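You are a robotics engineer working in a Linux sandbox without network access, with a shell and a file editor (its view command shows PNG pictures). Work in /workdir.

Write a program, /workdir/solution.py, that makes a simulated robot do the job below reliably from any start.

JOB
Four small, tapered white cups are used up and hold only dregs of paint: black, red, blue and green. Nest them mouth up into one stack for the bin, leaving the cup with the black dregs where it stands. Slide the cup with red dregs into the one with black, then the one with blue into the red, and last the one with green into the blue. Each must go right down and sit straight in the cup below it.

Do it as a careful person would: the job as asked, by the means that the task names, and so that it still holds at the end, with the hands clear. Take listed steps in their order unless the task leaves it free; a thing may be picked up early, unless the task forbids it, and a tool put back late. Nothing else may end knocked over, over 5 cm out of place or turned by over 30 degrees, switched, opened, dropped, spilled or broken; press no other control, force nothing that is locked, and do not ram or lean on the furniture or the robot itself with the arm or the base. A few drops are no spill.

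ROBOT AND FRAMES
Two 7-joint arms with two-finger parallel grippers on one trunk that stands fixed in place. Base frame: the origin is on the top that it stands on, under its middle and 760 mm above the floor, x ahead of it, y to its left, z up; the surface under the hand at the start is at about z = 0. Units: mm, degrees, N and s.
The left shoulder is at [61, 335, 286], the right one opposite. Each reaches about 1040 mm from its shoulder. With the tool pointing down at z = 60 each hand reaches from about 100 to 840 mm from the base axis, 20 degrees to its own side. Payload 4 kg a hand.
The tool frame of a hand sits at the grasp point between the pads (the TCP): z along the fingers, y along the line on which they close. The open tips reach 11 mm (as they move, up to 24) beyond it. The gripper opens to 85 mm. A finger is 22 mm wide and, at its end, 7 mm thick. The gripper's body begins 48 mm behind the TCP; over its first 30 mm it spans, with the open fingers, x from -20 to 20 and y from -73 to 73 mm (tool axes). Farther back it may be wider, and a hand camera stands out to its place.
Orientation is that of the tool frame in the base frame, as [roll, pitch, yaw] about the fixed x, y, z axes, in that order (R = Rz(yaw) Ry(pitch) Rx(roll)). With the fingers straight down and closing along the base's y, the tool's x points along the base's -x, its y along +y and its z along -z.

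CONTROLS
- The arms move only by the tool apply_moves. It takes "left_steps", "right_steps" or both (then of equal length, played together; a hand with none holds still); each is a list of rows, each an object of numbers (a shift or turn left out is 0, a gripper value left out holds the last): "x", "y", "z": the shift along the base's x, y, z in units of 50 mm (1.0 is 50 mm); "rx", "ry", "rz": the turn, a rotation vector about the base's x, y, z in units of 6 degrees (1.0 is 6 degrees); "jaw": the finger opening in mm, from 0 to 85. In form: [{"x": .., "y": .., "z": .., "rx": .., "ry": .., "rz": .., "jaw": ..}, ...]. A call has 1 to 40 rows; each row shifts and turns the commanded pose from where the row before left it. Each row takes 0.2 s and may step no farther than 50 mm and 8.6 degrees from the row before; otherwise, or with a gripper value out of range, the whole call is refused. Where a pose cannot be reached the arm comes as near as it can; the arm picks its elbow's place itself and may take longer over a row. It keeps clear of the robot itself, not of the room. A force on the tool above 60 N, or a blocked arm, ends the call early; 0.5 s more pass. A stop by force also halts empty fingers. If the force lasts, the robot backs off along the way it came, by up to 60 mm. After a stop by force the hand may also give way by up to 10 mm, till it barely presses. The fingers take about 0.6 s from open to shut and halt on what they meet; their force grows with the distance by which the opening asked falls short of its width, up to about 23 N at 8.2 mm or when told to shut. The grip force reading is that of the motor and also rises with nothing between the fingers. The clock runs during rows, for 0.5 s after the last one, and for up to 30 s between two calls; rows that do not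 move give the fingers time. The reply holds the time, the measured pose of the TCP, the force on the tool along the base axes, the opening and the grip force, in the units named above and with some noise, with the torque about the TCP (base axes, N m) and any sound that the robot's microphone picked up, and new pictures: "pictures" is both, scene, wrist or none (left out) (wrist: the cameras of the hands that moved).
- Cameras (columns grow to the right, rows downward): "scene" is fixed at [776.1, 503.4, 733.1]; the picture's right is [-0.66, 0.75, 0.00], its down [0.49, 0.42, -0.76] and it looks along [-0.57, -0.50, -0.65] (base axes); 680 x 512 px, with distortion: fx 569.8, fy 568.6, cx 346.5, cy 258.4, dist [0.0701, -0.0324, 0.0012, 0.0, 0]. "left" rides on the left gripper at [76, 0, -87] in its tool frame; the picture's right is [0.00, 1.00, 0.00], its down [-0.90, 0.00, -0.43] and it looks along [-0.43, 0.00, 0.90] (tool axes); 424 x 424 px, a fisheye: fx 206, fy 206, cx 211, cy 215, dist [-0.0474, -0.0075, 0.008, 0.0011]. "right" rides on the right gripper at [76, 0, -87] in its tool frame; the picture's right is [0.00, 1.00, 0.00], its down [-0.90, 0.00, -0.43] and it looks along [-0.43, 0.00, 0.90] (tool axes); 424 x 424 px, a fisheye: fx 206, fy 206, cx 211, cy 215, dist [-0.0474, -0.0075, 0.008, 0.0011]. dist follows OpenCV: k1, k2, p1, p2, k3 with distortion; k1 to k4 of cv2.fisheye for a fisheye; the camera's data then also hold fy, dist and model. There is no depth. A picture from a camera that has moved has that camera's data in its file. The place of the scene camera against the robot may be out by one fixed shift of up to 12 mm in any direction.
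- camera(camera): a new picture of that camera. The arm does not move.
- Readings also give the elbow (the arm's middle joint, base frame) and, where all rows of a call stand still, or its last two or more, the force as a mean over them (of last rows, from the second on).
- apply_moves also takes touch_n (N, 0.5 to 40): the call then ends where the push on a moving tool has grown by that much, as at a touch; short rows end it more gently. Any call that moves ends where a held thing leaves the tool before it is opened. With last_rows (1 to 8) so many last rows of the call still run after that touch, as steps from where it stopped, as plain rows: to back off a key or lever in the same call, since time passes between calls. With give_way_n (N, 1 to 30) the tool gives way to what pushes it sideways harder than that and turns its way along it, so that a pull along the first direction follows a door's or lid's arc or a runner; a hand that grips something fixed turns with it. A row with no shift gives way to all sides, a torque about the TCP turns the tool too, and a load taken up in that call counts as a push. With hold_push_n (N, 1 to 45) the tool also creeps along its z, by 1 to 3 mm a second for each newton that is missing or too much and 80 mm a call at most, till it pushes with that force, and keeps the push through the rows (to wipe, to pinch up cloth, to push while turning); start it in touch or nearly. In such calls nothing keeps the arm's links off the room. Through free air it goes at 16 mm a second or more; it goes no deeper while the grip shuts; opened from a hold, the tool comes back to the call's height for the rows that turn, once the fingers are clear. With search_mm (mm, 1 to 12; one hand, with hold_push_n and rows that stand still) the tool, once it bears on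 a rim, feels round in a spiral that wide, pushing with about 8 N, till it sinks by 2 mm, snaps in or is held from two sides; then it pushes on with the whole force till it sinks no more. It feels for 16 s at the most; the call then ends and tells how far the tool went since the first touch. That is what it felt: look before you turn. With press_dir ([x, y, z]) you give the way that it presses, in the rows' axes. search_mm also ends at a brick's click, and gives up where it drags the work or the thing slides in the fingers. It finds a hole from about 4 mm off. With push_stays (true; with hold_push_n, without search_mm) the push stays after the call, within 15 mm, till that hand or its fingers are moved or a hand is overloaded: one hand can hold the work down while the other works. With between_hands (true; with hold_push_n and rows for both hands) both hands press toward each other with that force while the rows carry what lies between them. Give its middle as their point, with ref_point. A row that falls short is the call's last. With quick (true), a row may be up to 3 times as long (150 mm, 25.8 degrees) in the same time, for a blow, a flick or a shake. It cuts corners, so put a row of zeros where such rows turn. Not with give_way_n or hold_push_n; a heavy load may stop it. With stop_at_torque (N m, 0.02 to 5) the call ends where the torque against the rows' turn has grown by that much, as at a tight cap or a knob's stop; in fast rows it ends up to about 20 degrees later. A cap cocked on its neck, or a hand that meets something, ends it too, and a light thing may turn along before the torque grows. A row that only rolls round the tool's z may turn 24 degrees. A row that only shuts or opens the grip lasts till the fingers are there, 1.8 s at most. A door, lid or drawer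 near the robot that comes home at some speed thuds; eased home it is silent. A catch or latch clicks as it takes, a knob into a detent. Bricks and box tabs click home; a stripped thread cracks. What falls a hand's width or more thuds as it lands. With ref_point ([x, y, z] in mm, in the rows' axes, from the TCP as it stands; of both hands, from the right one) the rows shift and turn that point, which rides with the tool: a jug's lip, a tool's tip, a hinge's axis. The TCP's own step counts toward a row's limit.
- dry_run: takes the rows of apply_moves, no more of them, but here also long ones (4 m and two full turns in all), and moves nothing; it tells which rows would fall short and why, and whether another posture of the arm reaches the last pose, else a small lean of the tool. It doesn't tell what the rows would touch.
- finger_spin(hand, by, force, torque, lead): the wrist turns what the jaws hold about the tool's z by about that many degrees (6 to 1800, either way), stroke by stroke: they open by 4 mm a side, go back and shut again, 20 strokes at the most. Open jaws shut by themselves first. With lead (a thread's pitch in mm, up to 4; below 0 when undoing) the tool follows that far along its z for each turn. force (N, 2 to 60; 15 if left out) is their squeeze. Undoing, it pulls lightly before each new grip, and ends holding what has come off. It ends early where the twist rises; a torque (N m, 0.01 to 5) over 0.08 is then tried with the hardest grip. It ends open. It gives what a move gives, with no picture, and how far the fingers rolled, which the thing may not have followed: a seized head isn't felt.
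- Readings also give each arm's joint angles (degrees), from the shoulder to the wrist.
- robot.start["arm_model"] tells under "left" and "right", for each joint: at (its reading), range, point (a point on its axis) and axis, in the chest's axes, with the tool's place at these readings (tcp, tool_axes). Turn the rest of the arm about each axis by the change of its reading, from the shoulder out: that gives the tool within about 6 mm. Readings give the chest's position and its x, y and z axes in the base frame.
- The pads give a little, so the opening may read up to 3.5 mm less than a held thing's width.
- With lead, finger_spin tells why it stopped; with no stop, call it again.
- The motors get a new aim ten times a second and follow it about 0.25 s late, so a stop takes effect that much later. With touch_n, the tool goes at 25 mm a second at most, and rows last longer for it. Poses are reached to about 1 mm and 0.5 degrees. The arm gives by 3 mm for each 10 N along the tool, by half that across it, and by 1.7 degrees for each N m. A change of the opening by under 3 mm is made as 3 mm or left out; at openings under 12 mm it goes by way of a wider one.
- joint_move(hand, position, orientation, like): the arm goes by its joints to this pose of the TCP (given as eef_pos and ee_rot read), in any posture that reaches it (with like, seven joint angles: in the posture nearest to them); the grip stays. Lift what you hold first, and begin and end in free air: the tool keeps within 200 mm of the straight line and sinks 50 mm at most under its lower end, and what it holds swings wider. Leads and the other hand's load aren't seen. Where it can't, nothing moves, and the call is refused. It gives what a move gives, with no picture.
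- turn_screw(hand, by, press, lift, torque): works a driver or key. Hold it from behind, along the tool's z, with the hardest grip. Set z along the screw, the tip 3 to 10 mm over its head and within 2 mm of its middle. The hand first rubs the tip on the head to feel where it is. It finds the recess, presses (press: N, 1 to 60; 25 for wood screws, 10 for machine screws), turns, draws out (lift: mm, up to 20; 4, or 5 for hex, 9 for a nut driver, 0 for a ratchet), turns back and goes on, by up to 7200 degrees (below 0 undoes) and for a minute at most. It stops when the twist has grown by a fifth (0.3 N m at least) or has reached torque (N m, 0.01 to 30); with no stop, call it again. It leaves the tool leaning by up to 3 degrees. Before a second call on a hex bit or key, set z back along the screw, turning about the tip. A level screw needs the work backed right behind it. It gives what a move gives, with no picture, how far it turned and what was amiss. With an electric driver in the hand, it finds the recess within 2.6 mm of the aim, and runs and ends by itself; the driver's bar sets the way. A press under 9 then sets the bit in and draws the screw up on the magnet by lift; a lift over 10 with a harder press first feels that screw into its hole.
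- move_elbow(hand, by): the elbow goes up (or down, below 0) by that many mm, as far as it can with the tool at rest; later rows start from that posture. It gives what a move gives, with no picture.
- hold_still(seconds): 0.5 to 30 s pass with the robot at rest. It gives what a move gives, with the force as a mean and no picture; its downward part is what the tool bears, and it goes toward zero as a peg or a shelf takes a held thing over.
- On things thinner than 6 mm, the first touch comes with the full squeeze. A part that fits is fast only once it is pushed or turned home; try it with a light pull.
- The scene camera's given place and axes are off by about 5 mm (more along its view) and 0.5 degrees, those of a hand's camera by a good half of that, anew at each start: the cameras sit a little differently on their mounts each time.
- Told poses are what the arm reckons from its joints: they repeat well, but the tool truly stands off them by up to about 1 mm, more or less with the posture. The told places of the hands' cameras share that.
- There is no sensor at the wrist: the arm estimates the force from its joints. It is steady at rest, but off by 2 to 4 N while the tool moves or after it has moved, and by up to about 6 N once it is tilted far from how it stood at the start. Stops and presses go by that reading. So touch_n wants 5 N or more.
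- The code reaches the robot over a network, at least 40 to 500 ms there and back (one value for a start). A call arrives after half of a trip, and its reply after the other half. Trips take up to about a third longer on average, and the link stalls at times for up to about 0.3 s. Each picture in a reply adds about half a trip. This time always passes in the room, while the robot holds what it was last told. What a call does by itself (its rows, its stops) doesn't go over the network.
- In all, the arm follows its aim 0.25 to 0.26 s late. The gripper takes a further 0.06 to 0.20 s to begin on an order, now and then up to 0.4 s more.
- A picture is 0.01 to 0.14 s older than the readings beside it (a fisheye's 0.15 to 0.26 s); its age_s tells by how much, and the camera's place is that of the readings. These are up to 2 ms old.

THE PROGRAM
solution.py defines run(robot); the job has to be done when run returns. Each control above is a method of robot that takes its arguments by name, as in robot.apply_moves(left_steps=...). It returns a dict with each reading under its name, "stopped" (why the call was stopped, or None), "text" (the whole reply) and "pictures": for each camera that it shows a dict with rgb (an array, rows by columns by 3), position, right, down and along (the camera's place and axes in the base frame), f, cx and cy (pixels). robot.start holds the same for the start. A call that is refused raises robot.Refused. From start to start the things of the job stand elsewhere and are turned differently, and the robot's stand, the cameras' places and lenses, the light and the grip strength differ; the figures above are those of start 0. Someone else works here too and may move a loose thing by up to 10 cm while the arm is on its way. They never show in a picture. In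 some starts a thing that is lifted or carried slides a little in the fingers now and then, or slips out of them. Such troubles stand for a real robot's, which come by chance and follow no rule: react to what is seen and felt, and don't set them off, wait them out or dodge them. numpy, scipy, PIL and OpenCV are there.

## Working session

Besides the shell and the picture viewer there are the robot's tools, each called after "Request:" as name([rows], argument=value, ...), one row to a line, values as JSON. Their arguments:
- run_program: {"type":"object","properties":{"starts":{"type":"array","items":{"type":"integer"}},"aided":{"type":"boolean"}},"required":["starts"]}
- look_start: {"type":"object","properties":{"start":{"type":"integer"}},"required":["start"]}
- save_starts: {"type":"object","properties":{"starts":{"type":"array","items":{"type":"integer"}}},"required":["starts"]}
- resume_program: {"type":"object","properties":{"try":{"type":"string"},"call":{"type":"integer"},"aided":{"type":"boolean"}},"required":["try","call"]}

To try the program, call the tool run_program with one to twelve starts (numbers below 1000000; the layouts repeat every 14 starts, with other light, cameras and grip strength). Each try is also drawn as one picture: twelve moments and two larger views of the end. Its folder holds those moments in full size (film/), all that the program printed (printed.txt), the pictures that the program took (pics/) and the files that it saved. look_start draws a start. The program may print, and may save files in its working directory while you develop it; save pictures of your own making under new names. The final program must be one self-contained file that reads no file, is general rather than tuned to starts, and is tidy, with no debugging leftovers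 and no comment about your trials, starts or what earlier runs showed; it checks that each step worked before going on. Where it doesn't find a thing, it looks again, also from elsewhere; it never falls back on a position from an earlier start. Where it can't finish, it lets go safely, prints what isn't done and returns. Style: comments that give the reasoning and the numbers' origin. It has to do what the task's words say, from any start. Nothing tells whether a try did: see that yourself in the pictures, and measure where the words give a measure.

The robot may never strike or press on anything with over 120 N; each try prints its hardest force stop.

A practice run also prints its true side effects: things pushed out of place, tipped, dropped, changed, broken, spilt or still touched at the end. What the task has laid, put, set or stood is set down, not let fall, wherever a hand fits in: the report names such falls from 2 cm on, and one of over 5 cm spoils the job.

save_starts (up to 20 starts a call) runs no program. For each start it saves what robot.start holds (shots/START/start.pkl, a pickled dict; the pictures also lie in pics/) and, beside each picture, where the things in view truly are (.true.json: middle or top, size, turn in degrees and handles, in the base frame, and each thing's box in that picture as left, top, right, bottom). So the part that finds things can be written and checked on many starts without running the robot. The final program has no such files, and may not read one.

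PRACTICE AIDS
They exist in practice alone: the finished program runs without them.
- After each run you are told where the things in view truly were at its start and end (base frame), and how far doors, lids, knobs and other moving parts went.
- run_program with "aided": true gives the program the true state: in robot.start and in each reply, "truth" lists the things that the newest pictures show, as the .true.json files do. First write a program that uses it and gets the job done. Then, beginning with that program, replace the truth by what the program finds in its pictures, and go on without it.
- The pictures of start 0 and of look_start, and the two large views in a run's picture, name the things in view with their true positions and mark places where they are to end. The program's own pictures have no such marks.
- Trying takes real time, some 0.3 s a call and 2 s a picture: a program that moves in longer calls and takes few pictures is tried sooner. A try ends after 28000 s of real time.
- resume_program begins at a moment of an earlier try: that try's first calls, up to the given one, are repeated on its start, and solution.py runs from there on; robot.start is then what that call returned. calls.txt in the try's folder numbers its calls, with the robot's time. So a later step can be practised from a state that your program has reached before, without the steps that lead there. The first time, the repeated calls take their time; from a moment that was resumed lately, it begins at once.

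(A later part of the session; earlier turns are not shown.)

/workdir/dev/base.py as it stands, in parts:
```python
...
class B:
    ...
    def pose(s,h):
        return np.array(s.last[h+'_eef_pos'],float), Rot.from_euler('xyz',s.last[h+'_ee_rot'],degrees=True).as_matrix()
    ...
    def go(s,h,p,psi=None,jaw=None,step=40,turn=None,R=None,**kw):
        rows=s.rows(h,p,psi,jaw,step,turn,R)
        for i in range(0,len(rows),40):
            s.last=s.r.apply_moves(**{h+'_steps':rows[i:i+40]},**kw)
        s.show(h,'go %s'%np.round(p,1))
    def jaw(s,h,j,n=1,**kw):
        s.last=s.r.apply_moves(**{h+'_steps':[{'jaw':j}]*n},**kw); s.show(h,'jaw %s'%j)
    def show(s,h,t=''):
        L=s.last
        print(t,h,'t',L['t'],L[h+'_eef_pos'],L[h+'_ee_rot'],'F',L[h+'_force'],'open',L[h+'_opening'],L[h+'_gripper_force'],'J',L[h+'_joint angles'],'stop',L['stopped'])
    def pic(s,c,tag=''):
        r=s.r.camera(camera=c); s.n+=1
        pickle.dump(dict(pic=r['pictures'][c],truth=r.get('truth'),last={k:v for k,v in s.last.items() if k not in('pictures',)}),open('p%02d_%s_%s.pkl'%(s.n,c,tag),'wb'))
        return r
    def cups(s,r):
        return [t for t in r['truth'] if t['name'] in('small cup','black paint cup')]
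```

View /workdir/dev/a.png

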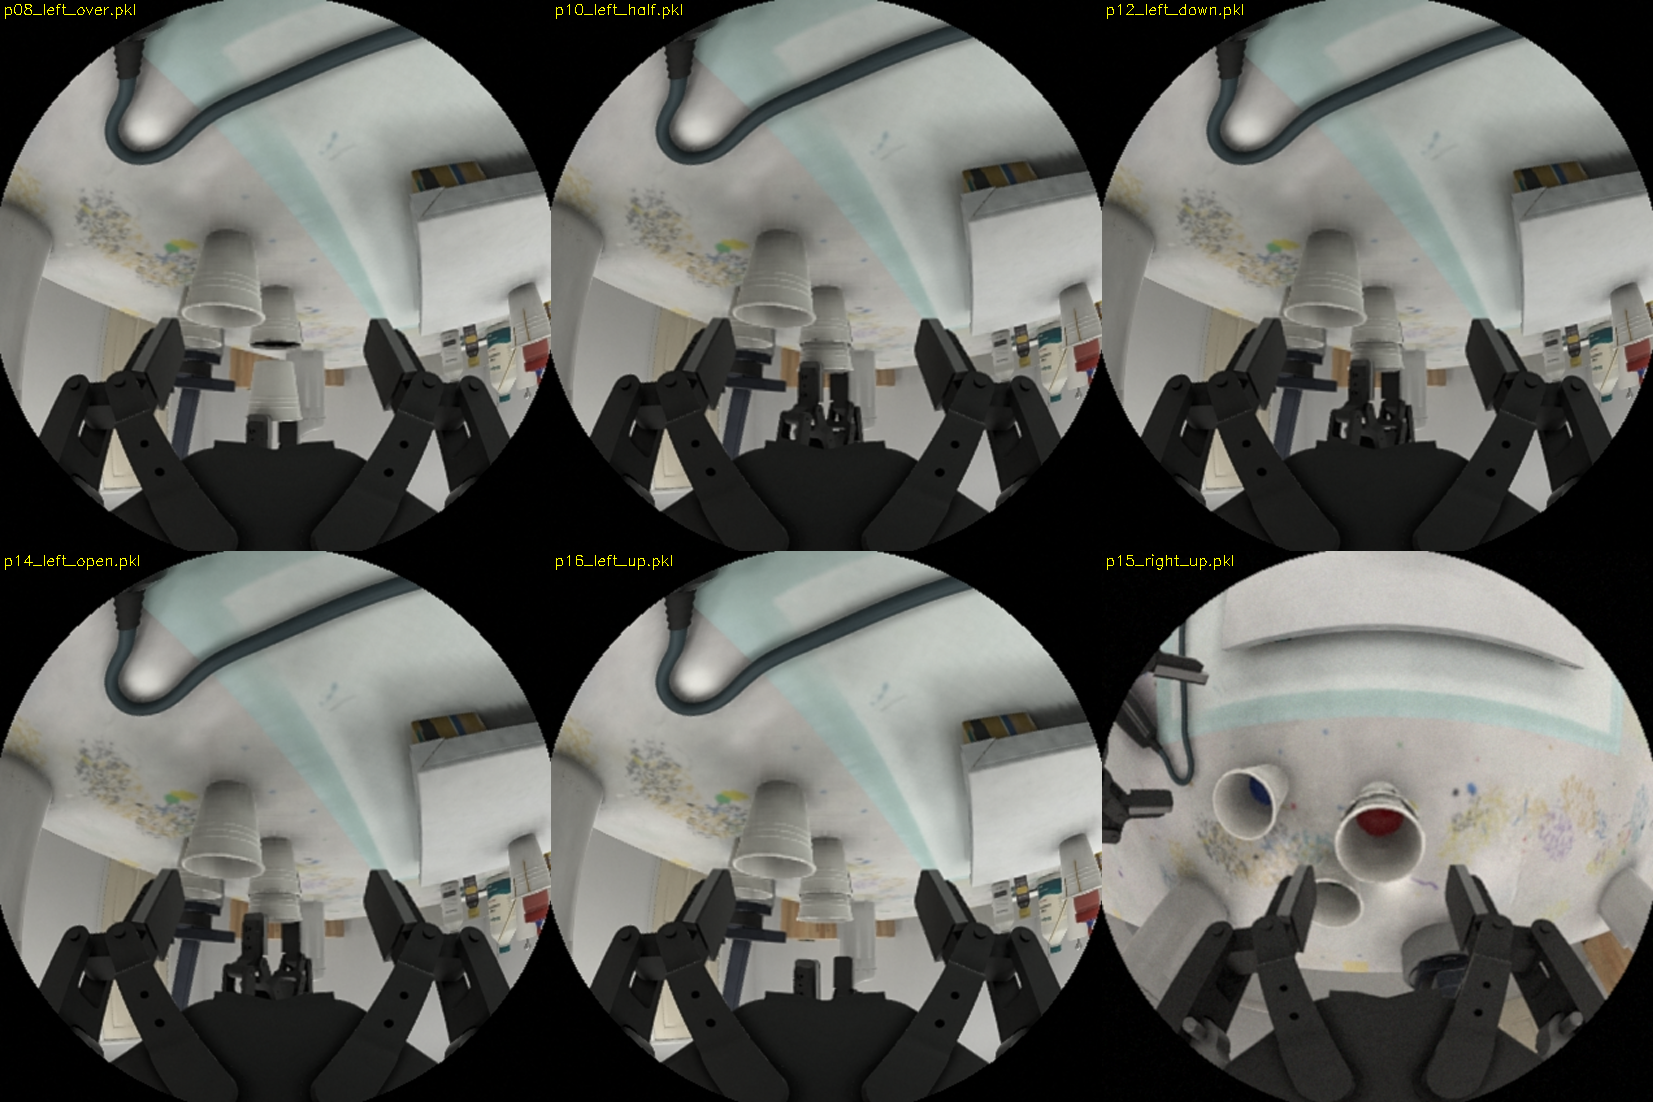

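View /workdir/dev/b.png

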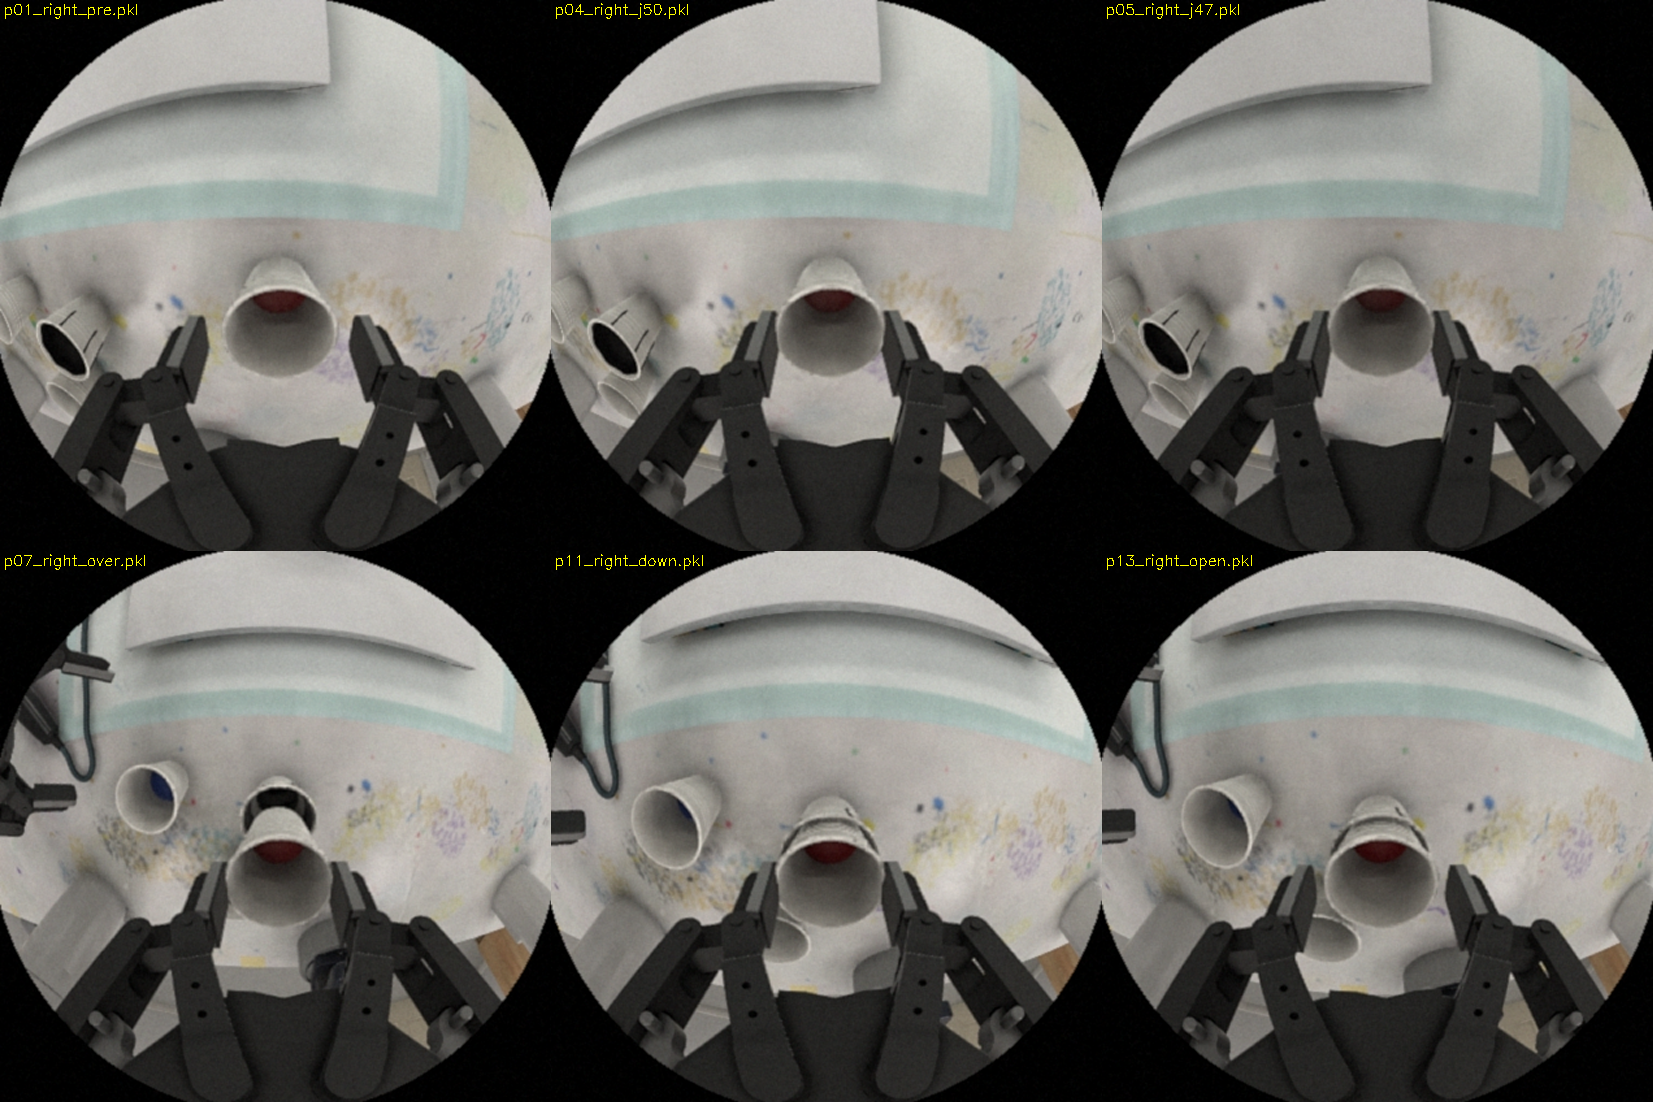

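```bash
cd /workdir; tail -4 runs/003_start0/calls.txt | cut -c1-300; cp dev/base.py solution.py; cat >> solution.py <<'E'
def tc(b,r):
    print('   TRUTH',[(t['centre'],t['tilt'],t['yaw'],t['foot_top_z']) for t in b.cups(r)][:2])
def run(robot):
    b=B(robot)
    b.last=robot.hold_still(seconds=0.5)
    b.jaw('right',45,3)
    b.go('right',[200,78,108],psi=0,step=10)
    for k in range(9):
        b.last=robot.apply_moves(right_steps=[{'z':-1.5/50},{},{},{}]); b.show('right')
        tc(b,b.last if b.last.get('truth') else b.pic('left'))
        if b.last['right_force'][2]>18: break
    b.go('right',[200,78,140],psi=0,step=10)
    tc(b,b.pic('left'))
E
```

```text
30 40.8 s camera
31 42.2 s apply_moves
32 42.4 s camera
33 42.7 s camera
```

Request:
resume_program(try="003_start0", call=33, aided=true)

```text
start 0: the program ran to its end; ended at 63 s after 14 calls; force stops 0; side effects: none; picture: runs/004_start0/film.png
truly, at the start (base frame, mm): small cup middle [230.0, -80.0, 29.0], turned -90.0 degrees; black paint cup middle [202.0, 78.0, 29.0], turned 3.0 degrees; small cup middle [220.0, 180.0, 29.0], turned -90.0 degrees; small cup middle [130.0, 120.0, 29.0], turned -90.0 degrees; white paint cup middle [590.0, 480.0, 59.0], turned -90.0 degrees; gold stirring stick middle [460.0, 22.0, 92.0], turned -145.0 degrees; hair dryer middle [359.0, 407.0, 24.0], turned -50.0 degrees; nozzle cap middle [597.0, -199.0, 154.0], turned -90.0 degrees; hair dryer switch middle [388.0, 383.0, 25.0], slid to -0.0 (shut 0.0, open 20.0); gold paint cup middle [474.0, 32.0, 69.0], turned -90.0 degrees; gold paint flip lid middle [473.0, -290.0, 98.0], turned to -0.0 degrees (shut 0.0, open 150.0); flip-top cap middle [473.0, -290.0, 88.0], turned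 -168.0 degrees; canvas middle [500.0, 50.0, 31.0], turned -90.0 degrees; squeeze bottle middle [597.0, -199.0, 69.0], turned -90.0 degrees; sponge middle [555.0, 635.0, 16.0]; screw cap middle [433.0, -364.0, 133.0], turned -162.0 degrees
truly, at the end (base frame, mm): small cup middle [200.0, 79.0, 53.0], turned -90.0 degrees; black paint cup middle [200.0, 79.0, 29.0], turned 7.0 degrees; small cup middle [220.0, 180.0, 29.0], turned -90.0 degrees; small cup middle [130.0, 120.0, 29.0], turned -90.0 degrees; riser block middle [377.0, 173.0, 12.0], turned -94.0 degrees; hair dryer switch middle [388.0, 383.0, 25.0], slid to -0.0 (shut 0.0, open 20.0); riser block middle [377.0, -74.0, 12.0], turned -91.0 degrees; gold stirring stick middle [460.0, 22.0, 92.0], turned -145.0 degrees; hair dryer middle [359.0, 407.0, 24.0], turned -50.0 degrees; gold paint cup middle [474.0, 32.0, 69.0], turned -90.0 degrees; canvas middle [500.0, 50.0, 31.0], turned -90.0 degrees; absorbent pad middle [556.0, 51.0, 1.0], its own corners [[279.0, 324.0, 1.0], [273.0, -215.0, 1.0], [833.0, -221.0, 1.0], [839.0, 318.0, 1.0]], 100% lying open; paper towel middle [285.0, 653.0, 1.0], its own corners [[208.0, 700.0, 0.0], [208.0, 700.0, 1.0], [346.0, 719.0, 1.0], [346.0, 719.0, 0.0]], 54% lying open
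truly, parts that move: hair dryer switch slides from 0 (shut) to 20 (open) mm: -0 at the start, -0 to -0 on the way, -0 at the end; gold paint flip lid turns from 0 (shut) to 150 (open) degrees: -0 at the start, -0 to -0 on the way, -0 at the end
 open 45.5 0.1 J [67.6, 31.1, -4.7, 106.0, 3.4, 42.8, -74.1] stop None
   TRUTH [([200.0, 78.0, 53.0], 0, -91.0, [24.0, 83.0]), ([200.0, 78.0, 29.0], 0, 6.0, [0.0, 58.0])]
 right t 50.0 [199.6, 78.8, 105.2] [-179.7, 0.0, -0.1] F [0.6, -0.3, 0.8] open 45.5 0.1 J [67.6, 31.3, -4.7, 106.1, 3.4, 42.5, -74.2] stop None
   TRUTH [([200.0, 78.0, 53.0], 0, -91.0, [24.0, 83.0]), ([200.0, 78.0, 29.0], 0, 6.0, [0.0, 58.0])]
 right t 51.5 [199.4, 78.6, 104.5] [-179.7, 0.0, -0.1] F [0.9, -0.2, 1.0] open 45.5 0.0 J [67.6, 31.5, -4.6, 106.1, 3.4, 42.3, -74.2] stop None
   TRUTH [([200.0, 78.0, 53.0], 0, -91.0, [24.0, 83.0]), ([200.0, 78.0, 29.0], 0, 6.0, [0.0, 58.0])]
 right t 53.0 [199.9, 78.5, 103.5] [-179.8, 0.0, -0.1] F [1.1, -1.8, 4.3] open 45.5 0.8 J [67.7, 31.6, -4.6, 106.1, 3.4, 42.3, -74.2] stop None
   TRUTH [([200.0, 78.0, 53.0], 1, -91.0, [24.0, 83.0]), ([200.0, 78.0, 29.0], 1, 6.0, [0.0, 59.0])]
 right t 54.5 [200.2, 79.0, 103.4] [-179.8, 0.0, -0.1] F [1.0, -2.3, 7.8] open 45.9 1.7 J [67.7, 31.6, -4.6, 106.0, 3.5, 42.3, -74.3] stop None
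   TRUTH [([200.0, 78.0, 53.0], 1, -91.0, [24.0, 83.0]), ([200.0, 79.0, 29.0], 1, 6.0, [0.0, 58.0])]
 right t 56.5 [199.9, 79.1, 103.2] [-179.8, 0.0, -0.1] F [0.1, -1.8, 10.3] open 45.9 1.0 J [67.8, 31.6, -4.5, 106.1, 3.5, 42.3, -74.3] stop None
   TRUTH [([200.0, 79.0, 53.0], 0, -91.0, [24.0, 83.0]), ([200.0, 79.0, 29.0], 0, 6.0, [0.0, 58.0])]
 right t 58.1 [200.2, 79.1, 103.1] [-179.7, 0.0, -0.1] F [-0.1, -1.5, 11.1] open 46.2 1.6 J [67.7, 31.6, -4.6, 106.1, 3.5, 42.1, -74.2] stop None
   TRUTH [([200.0, 80.0, 53.0], 0, -91.0, [24.0, 83.0]), ([200.0, 80.0, 29.0], 0, 6.0, [0.0, 58.0])]
 right t 59.6 [200.4, 79.6, 102.0] [-179.7, 0.0, -0.1] F [0.3, -2.6, 13.4] open 46.6 2.3 J [67.7, 31.8, -4.5, 106.1, 3.5, 41.9, -74.2] stop None
   TRUTH [([201.0, 80.0, 52.0], 0, -91.0, [23.0, 82.0]), ([201.0, 80.0, 29.0], 0, 6.0, [0.0, 58.0])]
 right t 61.0 [200.3, 79.9, 101.9] [-179.6, -0.1, -0.1] F [-0.3, -1.9, 15.7] open 47.4 3.3 J [67.7, 31.8, -4.5, 106.2, 3.5, 41.8, -74.3] stop None
   TRUTH [([201.0, 81.0, 52.0], 0, -91.0, [23.0, 82.0]), ([201.0, 81.0, 29.0], 0, 7.0, [0.0, 58.0])]
go [200  78 140] right t 62.4 [199.5, 77.5, 121.1] [179.6, 0.1, -0.1] F [-0.5, -0.2, -0.6] open 45.1 0.1 J [67.7, 29.9, -4.6, 104.7, 3.3, 45.9, -74.2] stop stopped in row 3 (right hand): the held thing left the tool; the commanded pose is now the measured one
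   TRUTH [([200.0, 79.0, 53.0], 0, -90.0, [24.0, 82.0]), ([200.0, 79.0, 29.0], 0, 7.0, [0.0, 58.0])]
```

```bash
cd /workdir; cp dev/base.py solution.py; cat >> solution.py <<'E'
def tc(b,r):
    print('   TRUTH',[(t['centre'],t['tilt'],t['yaw'],t['foot_top_z']) for t in b.cups(r)][:2])
def run(robot):
    b=B(robot)
    b.last=robot.hold_still(seconds=0.5)
    b.show=lambda *a:None
    b.jaw('right',66,3)
    for k in range(20):
        c=b.cups(b.last)[0]; x,y=c['centre'][:2]
        b.go('right',[x,y,c['foot_top_z'][1]+12],psi=0,step=15)
        b.jaw('right',47,3)
        o=(b.last['right_opening'],b.last['right_gripper_force'])
        b.go('right',[x,y,125],step=10)
        c=b.cups(b.last); d=np.array(c[1]['centre'][:2])-c[0]['centre'][:2]
        p=b.pose('right')[0]
        b.go('right',[p[0]+d[0],p[1]+d[1],125],psi=6)
        b.go('right',[p[0]+d[0],p[1]+d[1],100],psi=6,step=8)
        b.jaw('right',66,3)
        c=b.cups(b.last)
        print(o,'rel yaw',c[0]['yaw']-c[1]['yaw'],c[0]['centre'],c[0]['foot_top_z'],c[0]['tilt'],c[1]['centre'],c[1]['yaw'])
    b.go('right',[200,78,140],psi=0,step=10)
E
```

```text
(no output)
```

Request:
resume_program(try="003_start0", call=33, aided=true)

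```text
start 0: the program ran to its end; ended at 208 s after 123 calls; force stops 0; side effects: none; picture: runs/005_start0/film.png
truly, at the start (base frame, mm): small cup middle [230.0, -80.0, 29.0], turned -90.0 degrees; black paint cup middle [202.0, 78.0, 29.0], turned 3.0 degrees; small cup middle [220.0, 180.0, 29.0], turned -90.0 degrees; small cup middle [130.0, 120.0, 29.0], turned -90.0 degrees; white paint cup middle [590.0, 480.0, 59.0], turned -90.0 degrees; gold stirring stick middle [460.0, 22.0, 92.0], turned -145.0 degrees; hair dryer middle [359.0, 407.0, 24.0], turned -50.0 degrees; nozzle cap middle [597.0, -199.0, 154.0], turned -90.0 degrees; hair dryer switch middle [388.0, 383.0, 25.0], slid to -0.0 (shut 0.0, open 20.0); gold paint cup middle [474.0, 32.0, 69.0], turned -90.0 degrees; gold paint flip lid middle [473.0, -290.0, 98.0], turned to -0.0 degrees (shut 0.0, open 150.0); flip-top cap middle [473.0, -290.0, 88.0], turned -168.0 degrees; canvas middle [500.0, 50.0, 31.0], turned -90.0 degrees; squeeze bottle middle [597.0, -199.0, 69.0], turned -90.0 degrees; sponge middle [555.0, 635.0, 16.0]; screw cap middle [433.0, -364.0, 133.0], turned -162.0 degrees
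truly, at the end (base frame, mm): small cup middle [207.0, 74.0, 53.0], turned -5.0 degrees; black paint cup middle [207.0, 74.0, 29.0], turned -9.0 degrees; small cup middle [220.0, 180.0, 29.0], turned -90.0 degrees; small cup middle [130.0, 120.0, 29.0], turned -90.0 degrees; riser block middle [377.0, 173.0, 12.0], turned -94.0 degrees; hair dryer switch middle [388.0, 383.0, 25.0], slid to -0.0 (shut 0.0, open 20.0); gold stirring stick middle [460.0, 22.0, 92.0], turned -145.0 degrees; hair dryer middle [359.0, 407.0, 24.0], turned -50.0 degrees; riser block middle [377.0, -74.0, 12.0], turned -91.0 degrees; gold paint cup middle [474.0, 32.0, 69.0], turned -90.0 degrees; canvas middle [500.0, 50.0, 31.0], turned -90.0 degrees; absorbent pad middle [556.0, 51.0, 1.0], its own corners [[279.0, 324.0, 1.0], [273.0, -215.0, 1.0], [833.0, -221.0, 1.0], [839.0, 318.0, 1.0]], 100% lying open; paper towel middle [285.0, 653.0, 1.0], its own corners [[208.0, 700.0, 0.0], [208.0, 700.0, 1.0], [346.0, 719.0, 1.0], [346.0, 719.0, 0.0]], 54% lying open
truly, parts that move: hair dryer switch slides from 0 (shut) to 20 (open) mm: -0 at the start, -0 to -0 on the way, -0 at the end; gold paint flip lid turns from 0 (shut) to 150 (open) degrees: -0 at the start, -0 to -0 on the way, -0 at the end
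(50.7, 6.6) rel yaw -91.0 [201.0, 79.0, 56.0] [26.0, 85.0] 0 [201.0, 79.0, 29.0] 6.0
(50.0, 5.4) rel yaw -83.0 [200.0, 79.0, 55.0] [25.0, 84.0] 0 [200.0, 79.0, 29.0] 6.0
(49.6, 4.7) rel yaw -77.0 [200.0, 79.0, 55.0] [25.0, 85.0] 1 [200.0, 79.0, 29.0] 6.0
(50.0, 5.3) rel yaw -73.0 [200.0, 79.0, 54.0] [25.0, 84.0] 0 [200.0, 78.0, 29.0] 6.0
(50.0, 6.2) rel yaw -67.0 [199.0, 79.0, 56.0] [26.0, 85.0] 0 [199.0, 79.0, 29.0] 6.0
(50.0, 5.9) rel yaw -60.0 [200.0, 79.0, 55.0] [26.0, 84.0] 0 [200.0, 79.0, 29.0] 7.0
(49.6, 4.0) rel yaw -53.0 [199.0, 79.0, 55.0] [25.0, 85.0] 1 [199.0, 79.0, 29.0] 7.0
(50.0, 5.6) rel yaw -48.0 [199.0, 79.0, 54.0] [24.0, 83.0] 0 [199.0, 79.0, 29.0] 7.0
(50.3, 5.8) rel yaw -48.0 [199.0, 79.0, 53.0] [24.0, 83.0] 0 [199.0, 79.0, 29.0] 7.0
(50.0, 6.0) rel yaw -47.0 [199.0, 79.0, 53.0] [24.0, 82.0] 0 [199.0, 79.0, 29.0] 7.0
(50.0, 6.2) rel yaw -48.0 [199.0, 79.0, 53.0] [24.0, 82.0] 0 [199.0, 79.0, 29.0] 9.0
(50.0, 6.3) rel yaw -48.0 [198.0, 79.0, 53.0] [24.0, 83.0] 0 [198.0, 79.0, 29.0] 10.0
(50.3, 5.9) rel yaw -82.0 [201.0, 78.0, 54.0] [25.0, 83.0] 0 [201.0, 78.0, 29.0] 55.0
(49.6, 5.0) rel yaw -22.0 [203.0, 79.0, 54.0] [25.0, 83.0] 0 [203.0, 79.0, 29.0] 10.0
(50.3, 5.9) rel yaw 2.0 [204.0, 79.0, 52.0] [23.0, 81.0] 0 [204.0, 79.0, 29.0] -7.0
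(50.0, 6.3) rel yaw 1.0 [204.0, 77.0, 51.0] [22.0, 81.0] 0 [204.0, 77.0, 29.0] 3.0
(49.6, 5.4) rel yaw -1.0 [204.0, 75.0, 52.0] [23.0, 81.0] 0 [204.0, 75.0, 29.0] 2.0
(49.6, 5.1) rel yaw 0.0 [202.0, 72.0, 52.0] [23.0, 81.0] 0 [202.0, 72.0, 29.0] 4.0
(50.0, 5.1) rel yaw -12.0 [197.0, 71.0, 98.0] [61.0, 135.0] 20 [204.0, 76.0, 29.0] -1.0
(47.4, 0.0) rel yaw 4.0 [207.0, 74.0, 53.0] [24.0, 82.0] 0 [207.0, 74.0, 29.0] -9.0
```

```bash
cd /workdir; cat runs/005_start0/printed.txt
```

```text
(50.7, 6.6) rel yaw -91.0 [201.0, 79.0, 56.0] [26.0, 85.0] 0 [201.0, 79.0, 29.0] 6.0
(50.0, 5.4) rel yaw -83.0 [200.0, 79.0, 55.0] [25.0, 84.0] 0 [200.0, 79.0, 29.0] 6.0
(49.6, 4.7) rel yaw -77.0 [200.0, 79.0, 55.0] [25.0, 85.0] 1 [200.0, 79.0, 29.0] 6.0
(50.0, 5.3) rel yaw -73.0 [200.0, 79.0, 54.0] [25.0, 84.0] 0 [200.0, 78.0, 29.0] 6.0
(50.0, 6.2) rel yaw -67.0 [199.0, 79.0, 56.0] [26.0, 85.0] 0 [199.0, 79.0, 29.0] 6.0
(50.0, 5.9) rel yaw -60.0 [200.0, 79.0, 55.0] [26.0, 84.0] 0 [200.0, 79.0, 29.0] 7.0
(49.6, 4.0) rel yaw -53.0 [199.0, 79.0, 55.0] [25.0, 85.0] 1 [199.0, 79.0, 29.0] 7.0
(50.0, 5.6) rel yaw -48.0 [199.0, 79.0, 54.0] [24.0, 83.0] 0 [199.0, 79.0, 29.0] 7.0
(50.3, 5.8) rel yaw -48.0 [199.0, 79.0, 53.0] [24.0, 83.0] 0 [199.0, 79.0, 29.0] 7.0
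(50.0, 6.0) rel yaw -47.0 [199.0, 79.0, 53.0] [24.0, 82.0] 0 [199.0, 79.0, 29.0] 7.0
(50.0, 6.2) rel yaw -48.0 [199.0, 79.0, 53.0] [24.0, 82.0] 0 [199.0, 79.0, 29.0] 9.0
(50.0, 6.3) rel yaw -48.0 [198.0, 79.0, 53.0] [24.0, 83.0] 0 [198.0, 79.0, 29.0] 10.0
(50.3, 5.9) rel yaw -82.0 [201.0, 78.0, 54.0] [25.0, 83.0] 0 [201.0, 78.0, 29.0] 55.0
(49.6, 5.0) rel yaw -22.0 [203.0, 79.0, 54.0] [25.0, 83.0] 0 [203.0, 79.0, 29.0] 10.0
(50.3, 5.9) rel yaw 2.0 [204.0, 79.0, 52.0] [23.0, 81.0] 0 [204.0, 79.0, 29.0] -7.0
(50.0, 6.3) rel yaw 1.0 [204.0, 77.0, 51.0] [22.0, 81.0] 0 [204.0, 77.0, 29.0] 3.0
(49.6, 5.4) rel yaw -1.0 [204.0, 75.0, 52.0] [23.0, 81.0] 0 [204.0, 75.0, 29.0] 2.0
(49.6, 5.1) rel yaw 0.0 [202.0, 72.0, 52.0] [23.0, 81.0] 0 [202.0, 72.0, 29.0] 4.0
(50.0, 5.1) rel yaw -12.0 [197.0, 71.0, 98.0] [61.0, 135.0] 20 [204.0, 76.0, 29.0] -1.0
(47.4, 0.0) rel yaw 4.0 [207.0, 74.0, 53.0] [24.0, 82.0] 0 [207.0, 74.0, 29.0] -9.0
```

```bash
cd /workdir; cat > dev/aided.py <<'E'
import numpy as np, pickle
from scipy.spatial.transform import Rotation as Rot
def tool_R(psi):
    c,s=np.cos(np.radians(psi)),np.sin(np.radians(psi))
    return np.array([[c,s,0],[s,-c,0],[0,0,-1.]])
SH={'left':np.array([61,335.]),'right':np.array([61,-335.])}
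class Arm:
    def __init__(s,b,h):
        s.b=b;s.h=h;s.sync()
    def meas(s):
        L=s.b.last; return np.array(L[s.h+'_eef_pos'],float), Rot.from_euler('xyz',L[s.h+'_ee_rot'],degrees=True).as_matrix()
    def sync(s): s.p,s.R=s.meas()
    def psi(s): return np.degrees(np.arctan2(s.R[1,0],s.R[0,0]))
    def go(s,p,psi=None,jaw=None,step=40,turn=None,**kw):
        p=np.array(p,float); d=p-s.p
        R=s.R if psi is None else tool_R(psi)
        w=Rot.from_matrix(R@s.R.T).as_rotvec(degrees=True)
        if turn is not None: w=np.array([0,0,turn]); R=Rot.from_rotvec(w,degrees=True).as_matrix()@s.R
        n=max(1,int(np.ceil(max(np.linalg.norm(d)/step,np.linalg.norm(w)/8))))
        row=dict(zip(['x','y','z','rx','ry','rz'],[float(v) for v in list(d/n/50)+list(w/n/6)]))
        if jaw is not None: row['jaw']=jaw
        s.b.last=s.b.r.apply_moves(**{s.h+'_steps':[row]*n},**kw)
        s.p,s.R=p,R
        s.show('go %s'%np.round(p,1))
        if s.b.last['stopped']: s.sync()
        return s.b.last['stopped']
    def jaw(s,j,n=2):
        s.b.last=s.b.r.apply_moves(**{s.h+'_steps':[{'jaw':j}]*n}); s.show('jaw %s'%j)
    def show(s,t):
        L=s.b.last;h=s.h
        print(t,h,'t',L['t'],L[h+'_eef_pos'],L[h+'_ee_rot'],'F',L[h+'_force'],'open',L[h+'_opening'],L[h+'_gripper_force'],'stop',L['stopped'])
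        s.b.upd(L)
class B:
    def __init__(s,r): s.r=r;s.last=r.start;s.n=0;s.c=None
    def upd(s,r):
        cs=[t for t in r['truth'] if t['name'] in('small cup','black paint cup')]
        if len(cs)==4: s.c=dict(zip(['red','black','blue','green'],cs))
        elif s.c:
            for t in cs:
                k='black' if t['name']!='small cup' else min(['red','blue','green'],key=lambda k:np.linalg.norm(np.array(s.c[k]['centre'])-t['centre']))
                s.c[k]=t
        if s.c: print('      ',len(cs),[(k,v['centre'],v['tilt'],v['yaw']) for k,v in s.c.items()])
    def pic(s,c,tag):
        r=s.r.camera(camera=c); s.n+=1; s.upd(r)
        pickle.dump(dict(pic=r['pictures'][c],truth=r.get('truth'),cups=s.c,hand=c,last={k:v for k,v in s.last.items() if k not in('pictures',)}),open('p%02d_%s.pkl'%(s.n,tag),'wb'))
    def xy(s,k): return np.array(s.c[k]['centre'][:2])
def turn_out(a):
    j=a.b.last[a.h+'_joint angles'][6]
    sign=(-np.sign(j)) if a.h=='right' else np.sign(j)
    a.go([420,a.p[1],340],turn=sign*180)
def run(robot):
    b=B(robot); A={h:Arm(b,h) for h in SH}
    A['left'].go([420,400,340]); a=A['right']; turn_out(a)
    a.go([190,0,330],0); b.pic('right','survey')
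    a.go([190,60,200],-60); b.pic('right','cal1')
    a.go([190,-40,200],60); b.pic('right','cal2')
    top=58
    if np.linalg.norm(b.xy('red')-SH['right'])<230: print('skip'); return
    for k,low in [('red','black'),('blue','red'),('green','blue')]:
        def clear(psi):
            y=tool_R(psi)[:2,1]; out=25
            for o,r,L in [(b.xy(j),27,50 if j!='black' else 73) for j in b.c if j!=k]+[(np.array([10,0]),50,73)]:
                d=o-b.xy(k); out=min(out,np.linalg.norm(d-np.clip(d@y,-L+20,L-20)*y)-r-20)
            return out-abs(psi)*.03
        psi=max(range(-90,91,10),key=clear)
        a.go([*b.xy(k),max(top+45,130)],psi,jaw=70); b.pic('right',k+'_high')
        a.go([*b.xy(k),92],psi); b.pic('right',k+'_hover')
        a.go([*b.xy(k),92],psi)
        a.go([*b.xy(k),65],psi,step=8); b.pic('right',k+'_pre')
        a.jaw(46); b.pic('right',k+'_grip')
        z=top+12+65
        a.go([*b.xy(k),z],step=20); b.pic('right',k+'_lift')
        off=b.xy(k)-a.meas()[0][:2]
        if a.go([*(b.xy(low)-off),z],step=25): b.pic('right','lost'); b.pic('scene','lost'); return
        b.pic('right',k+'_over')
        if b.last['right_opening']<48: b.pic('scene','lost'); return
        a.go([*(a.p[:2]+b.xy(low)-b.xy(k)),z])
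        hz=a.meas()[0][2]-(b.c[k]['centre'][2]+29)
        a.go([*a.p[:2],top+27+hz],step=6)
        a.jaw(66); b.pic('right',k+'_open')
        top=b.c[k]['centre'][2]+29
        a.go([*a.p[:2],top+32],step=15); b.pic('right',k+'_above')
        a.go([*b.xy(k),top+27],jaw=42)
        a.go([*b.xy(k),top+12],step=1.5,touch_n=6)
        b.last=robot.hold_still(seconds=.5); a.show('still')
        a.go(a.p+[0,0,-2],step=1)
        b.last=robot.hold_still(seconds=.5); a.show('still')
        if a.go([*a.p[:2],top+45],step=15): a.go([*a.p[:2],top+45],step=15)
        top=b.c[k]['centre'][2]+29
        a.jaw(70); b.pic('right',k+'_done')
    a.go([*a.p[:2],260])
E
cp dev/aided.py solution.py
```

```text
(no output)
```

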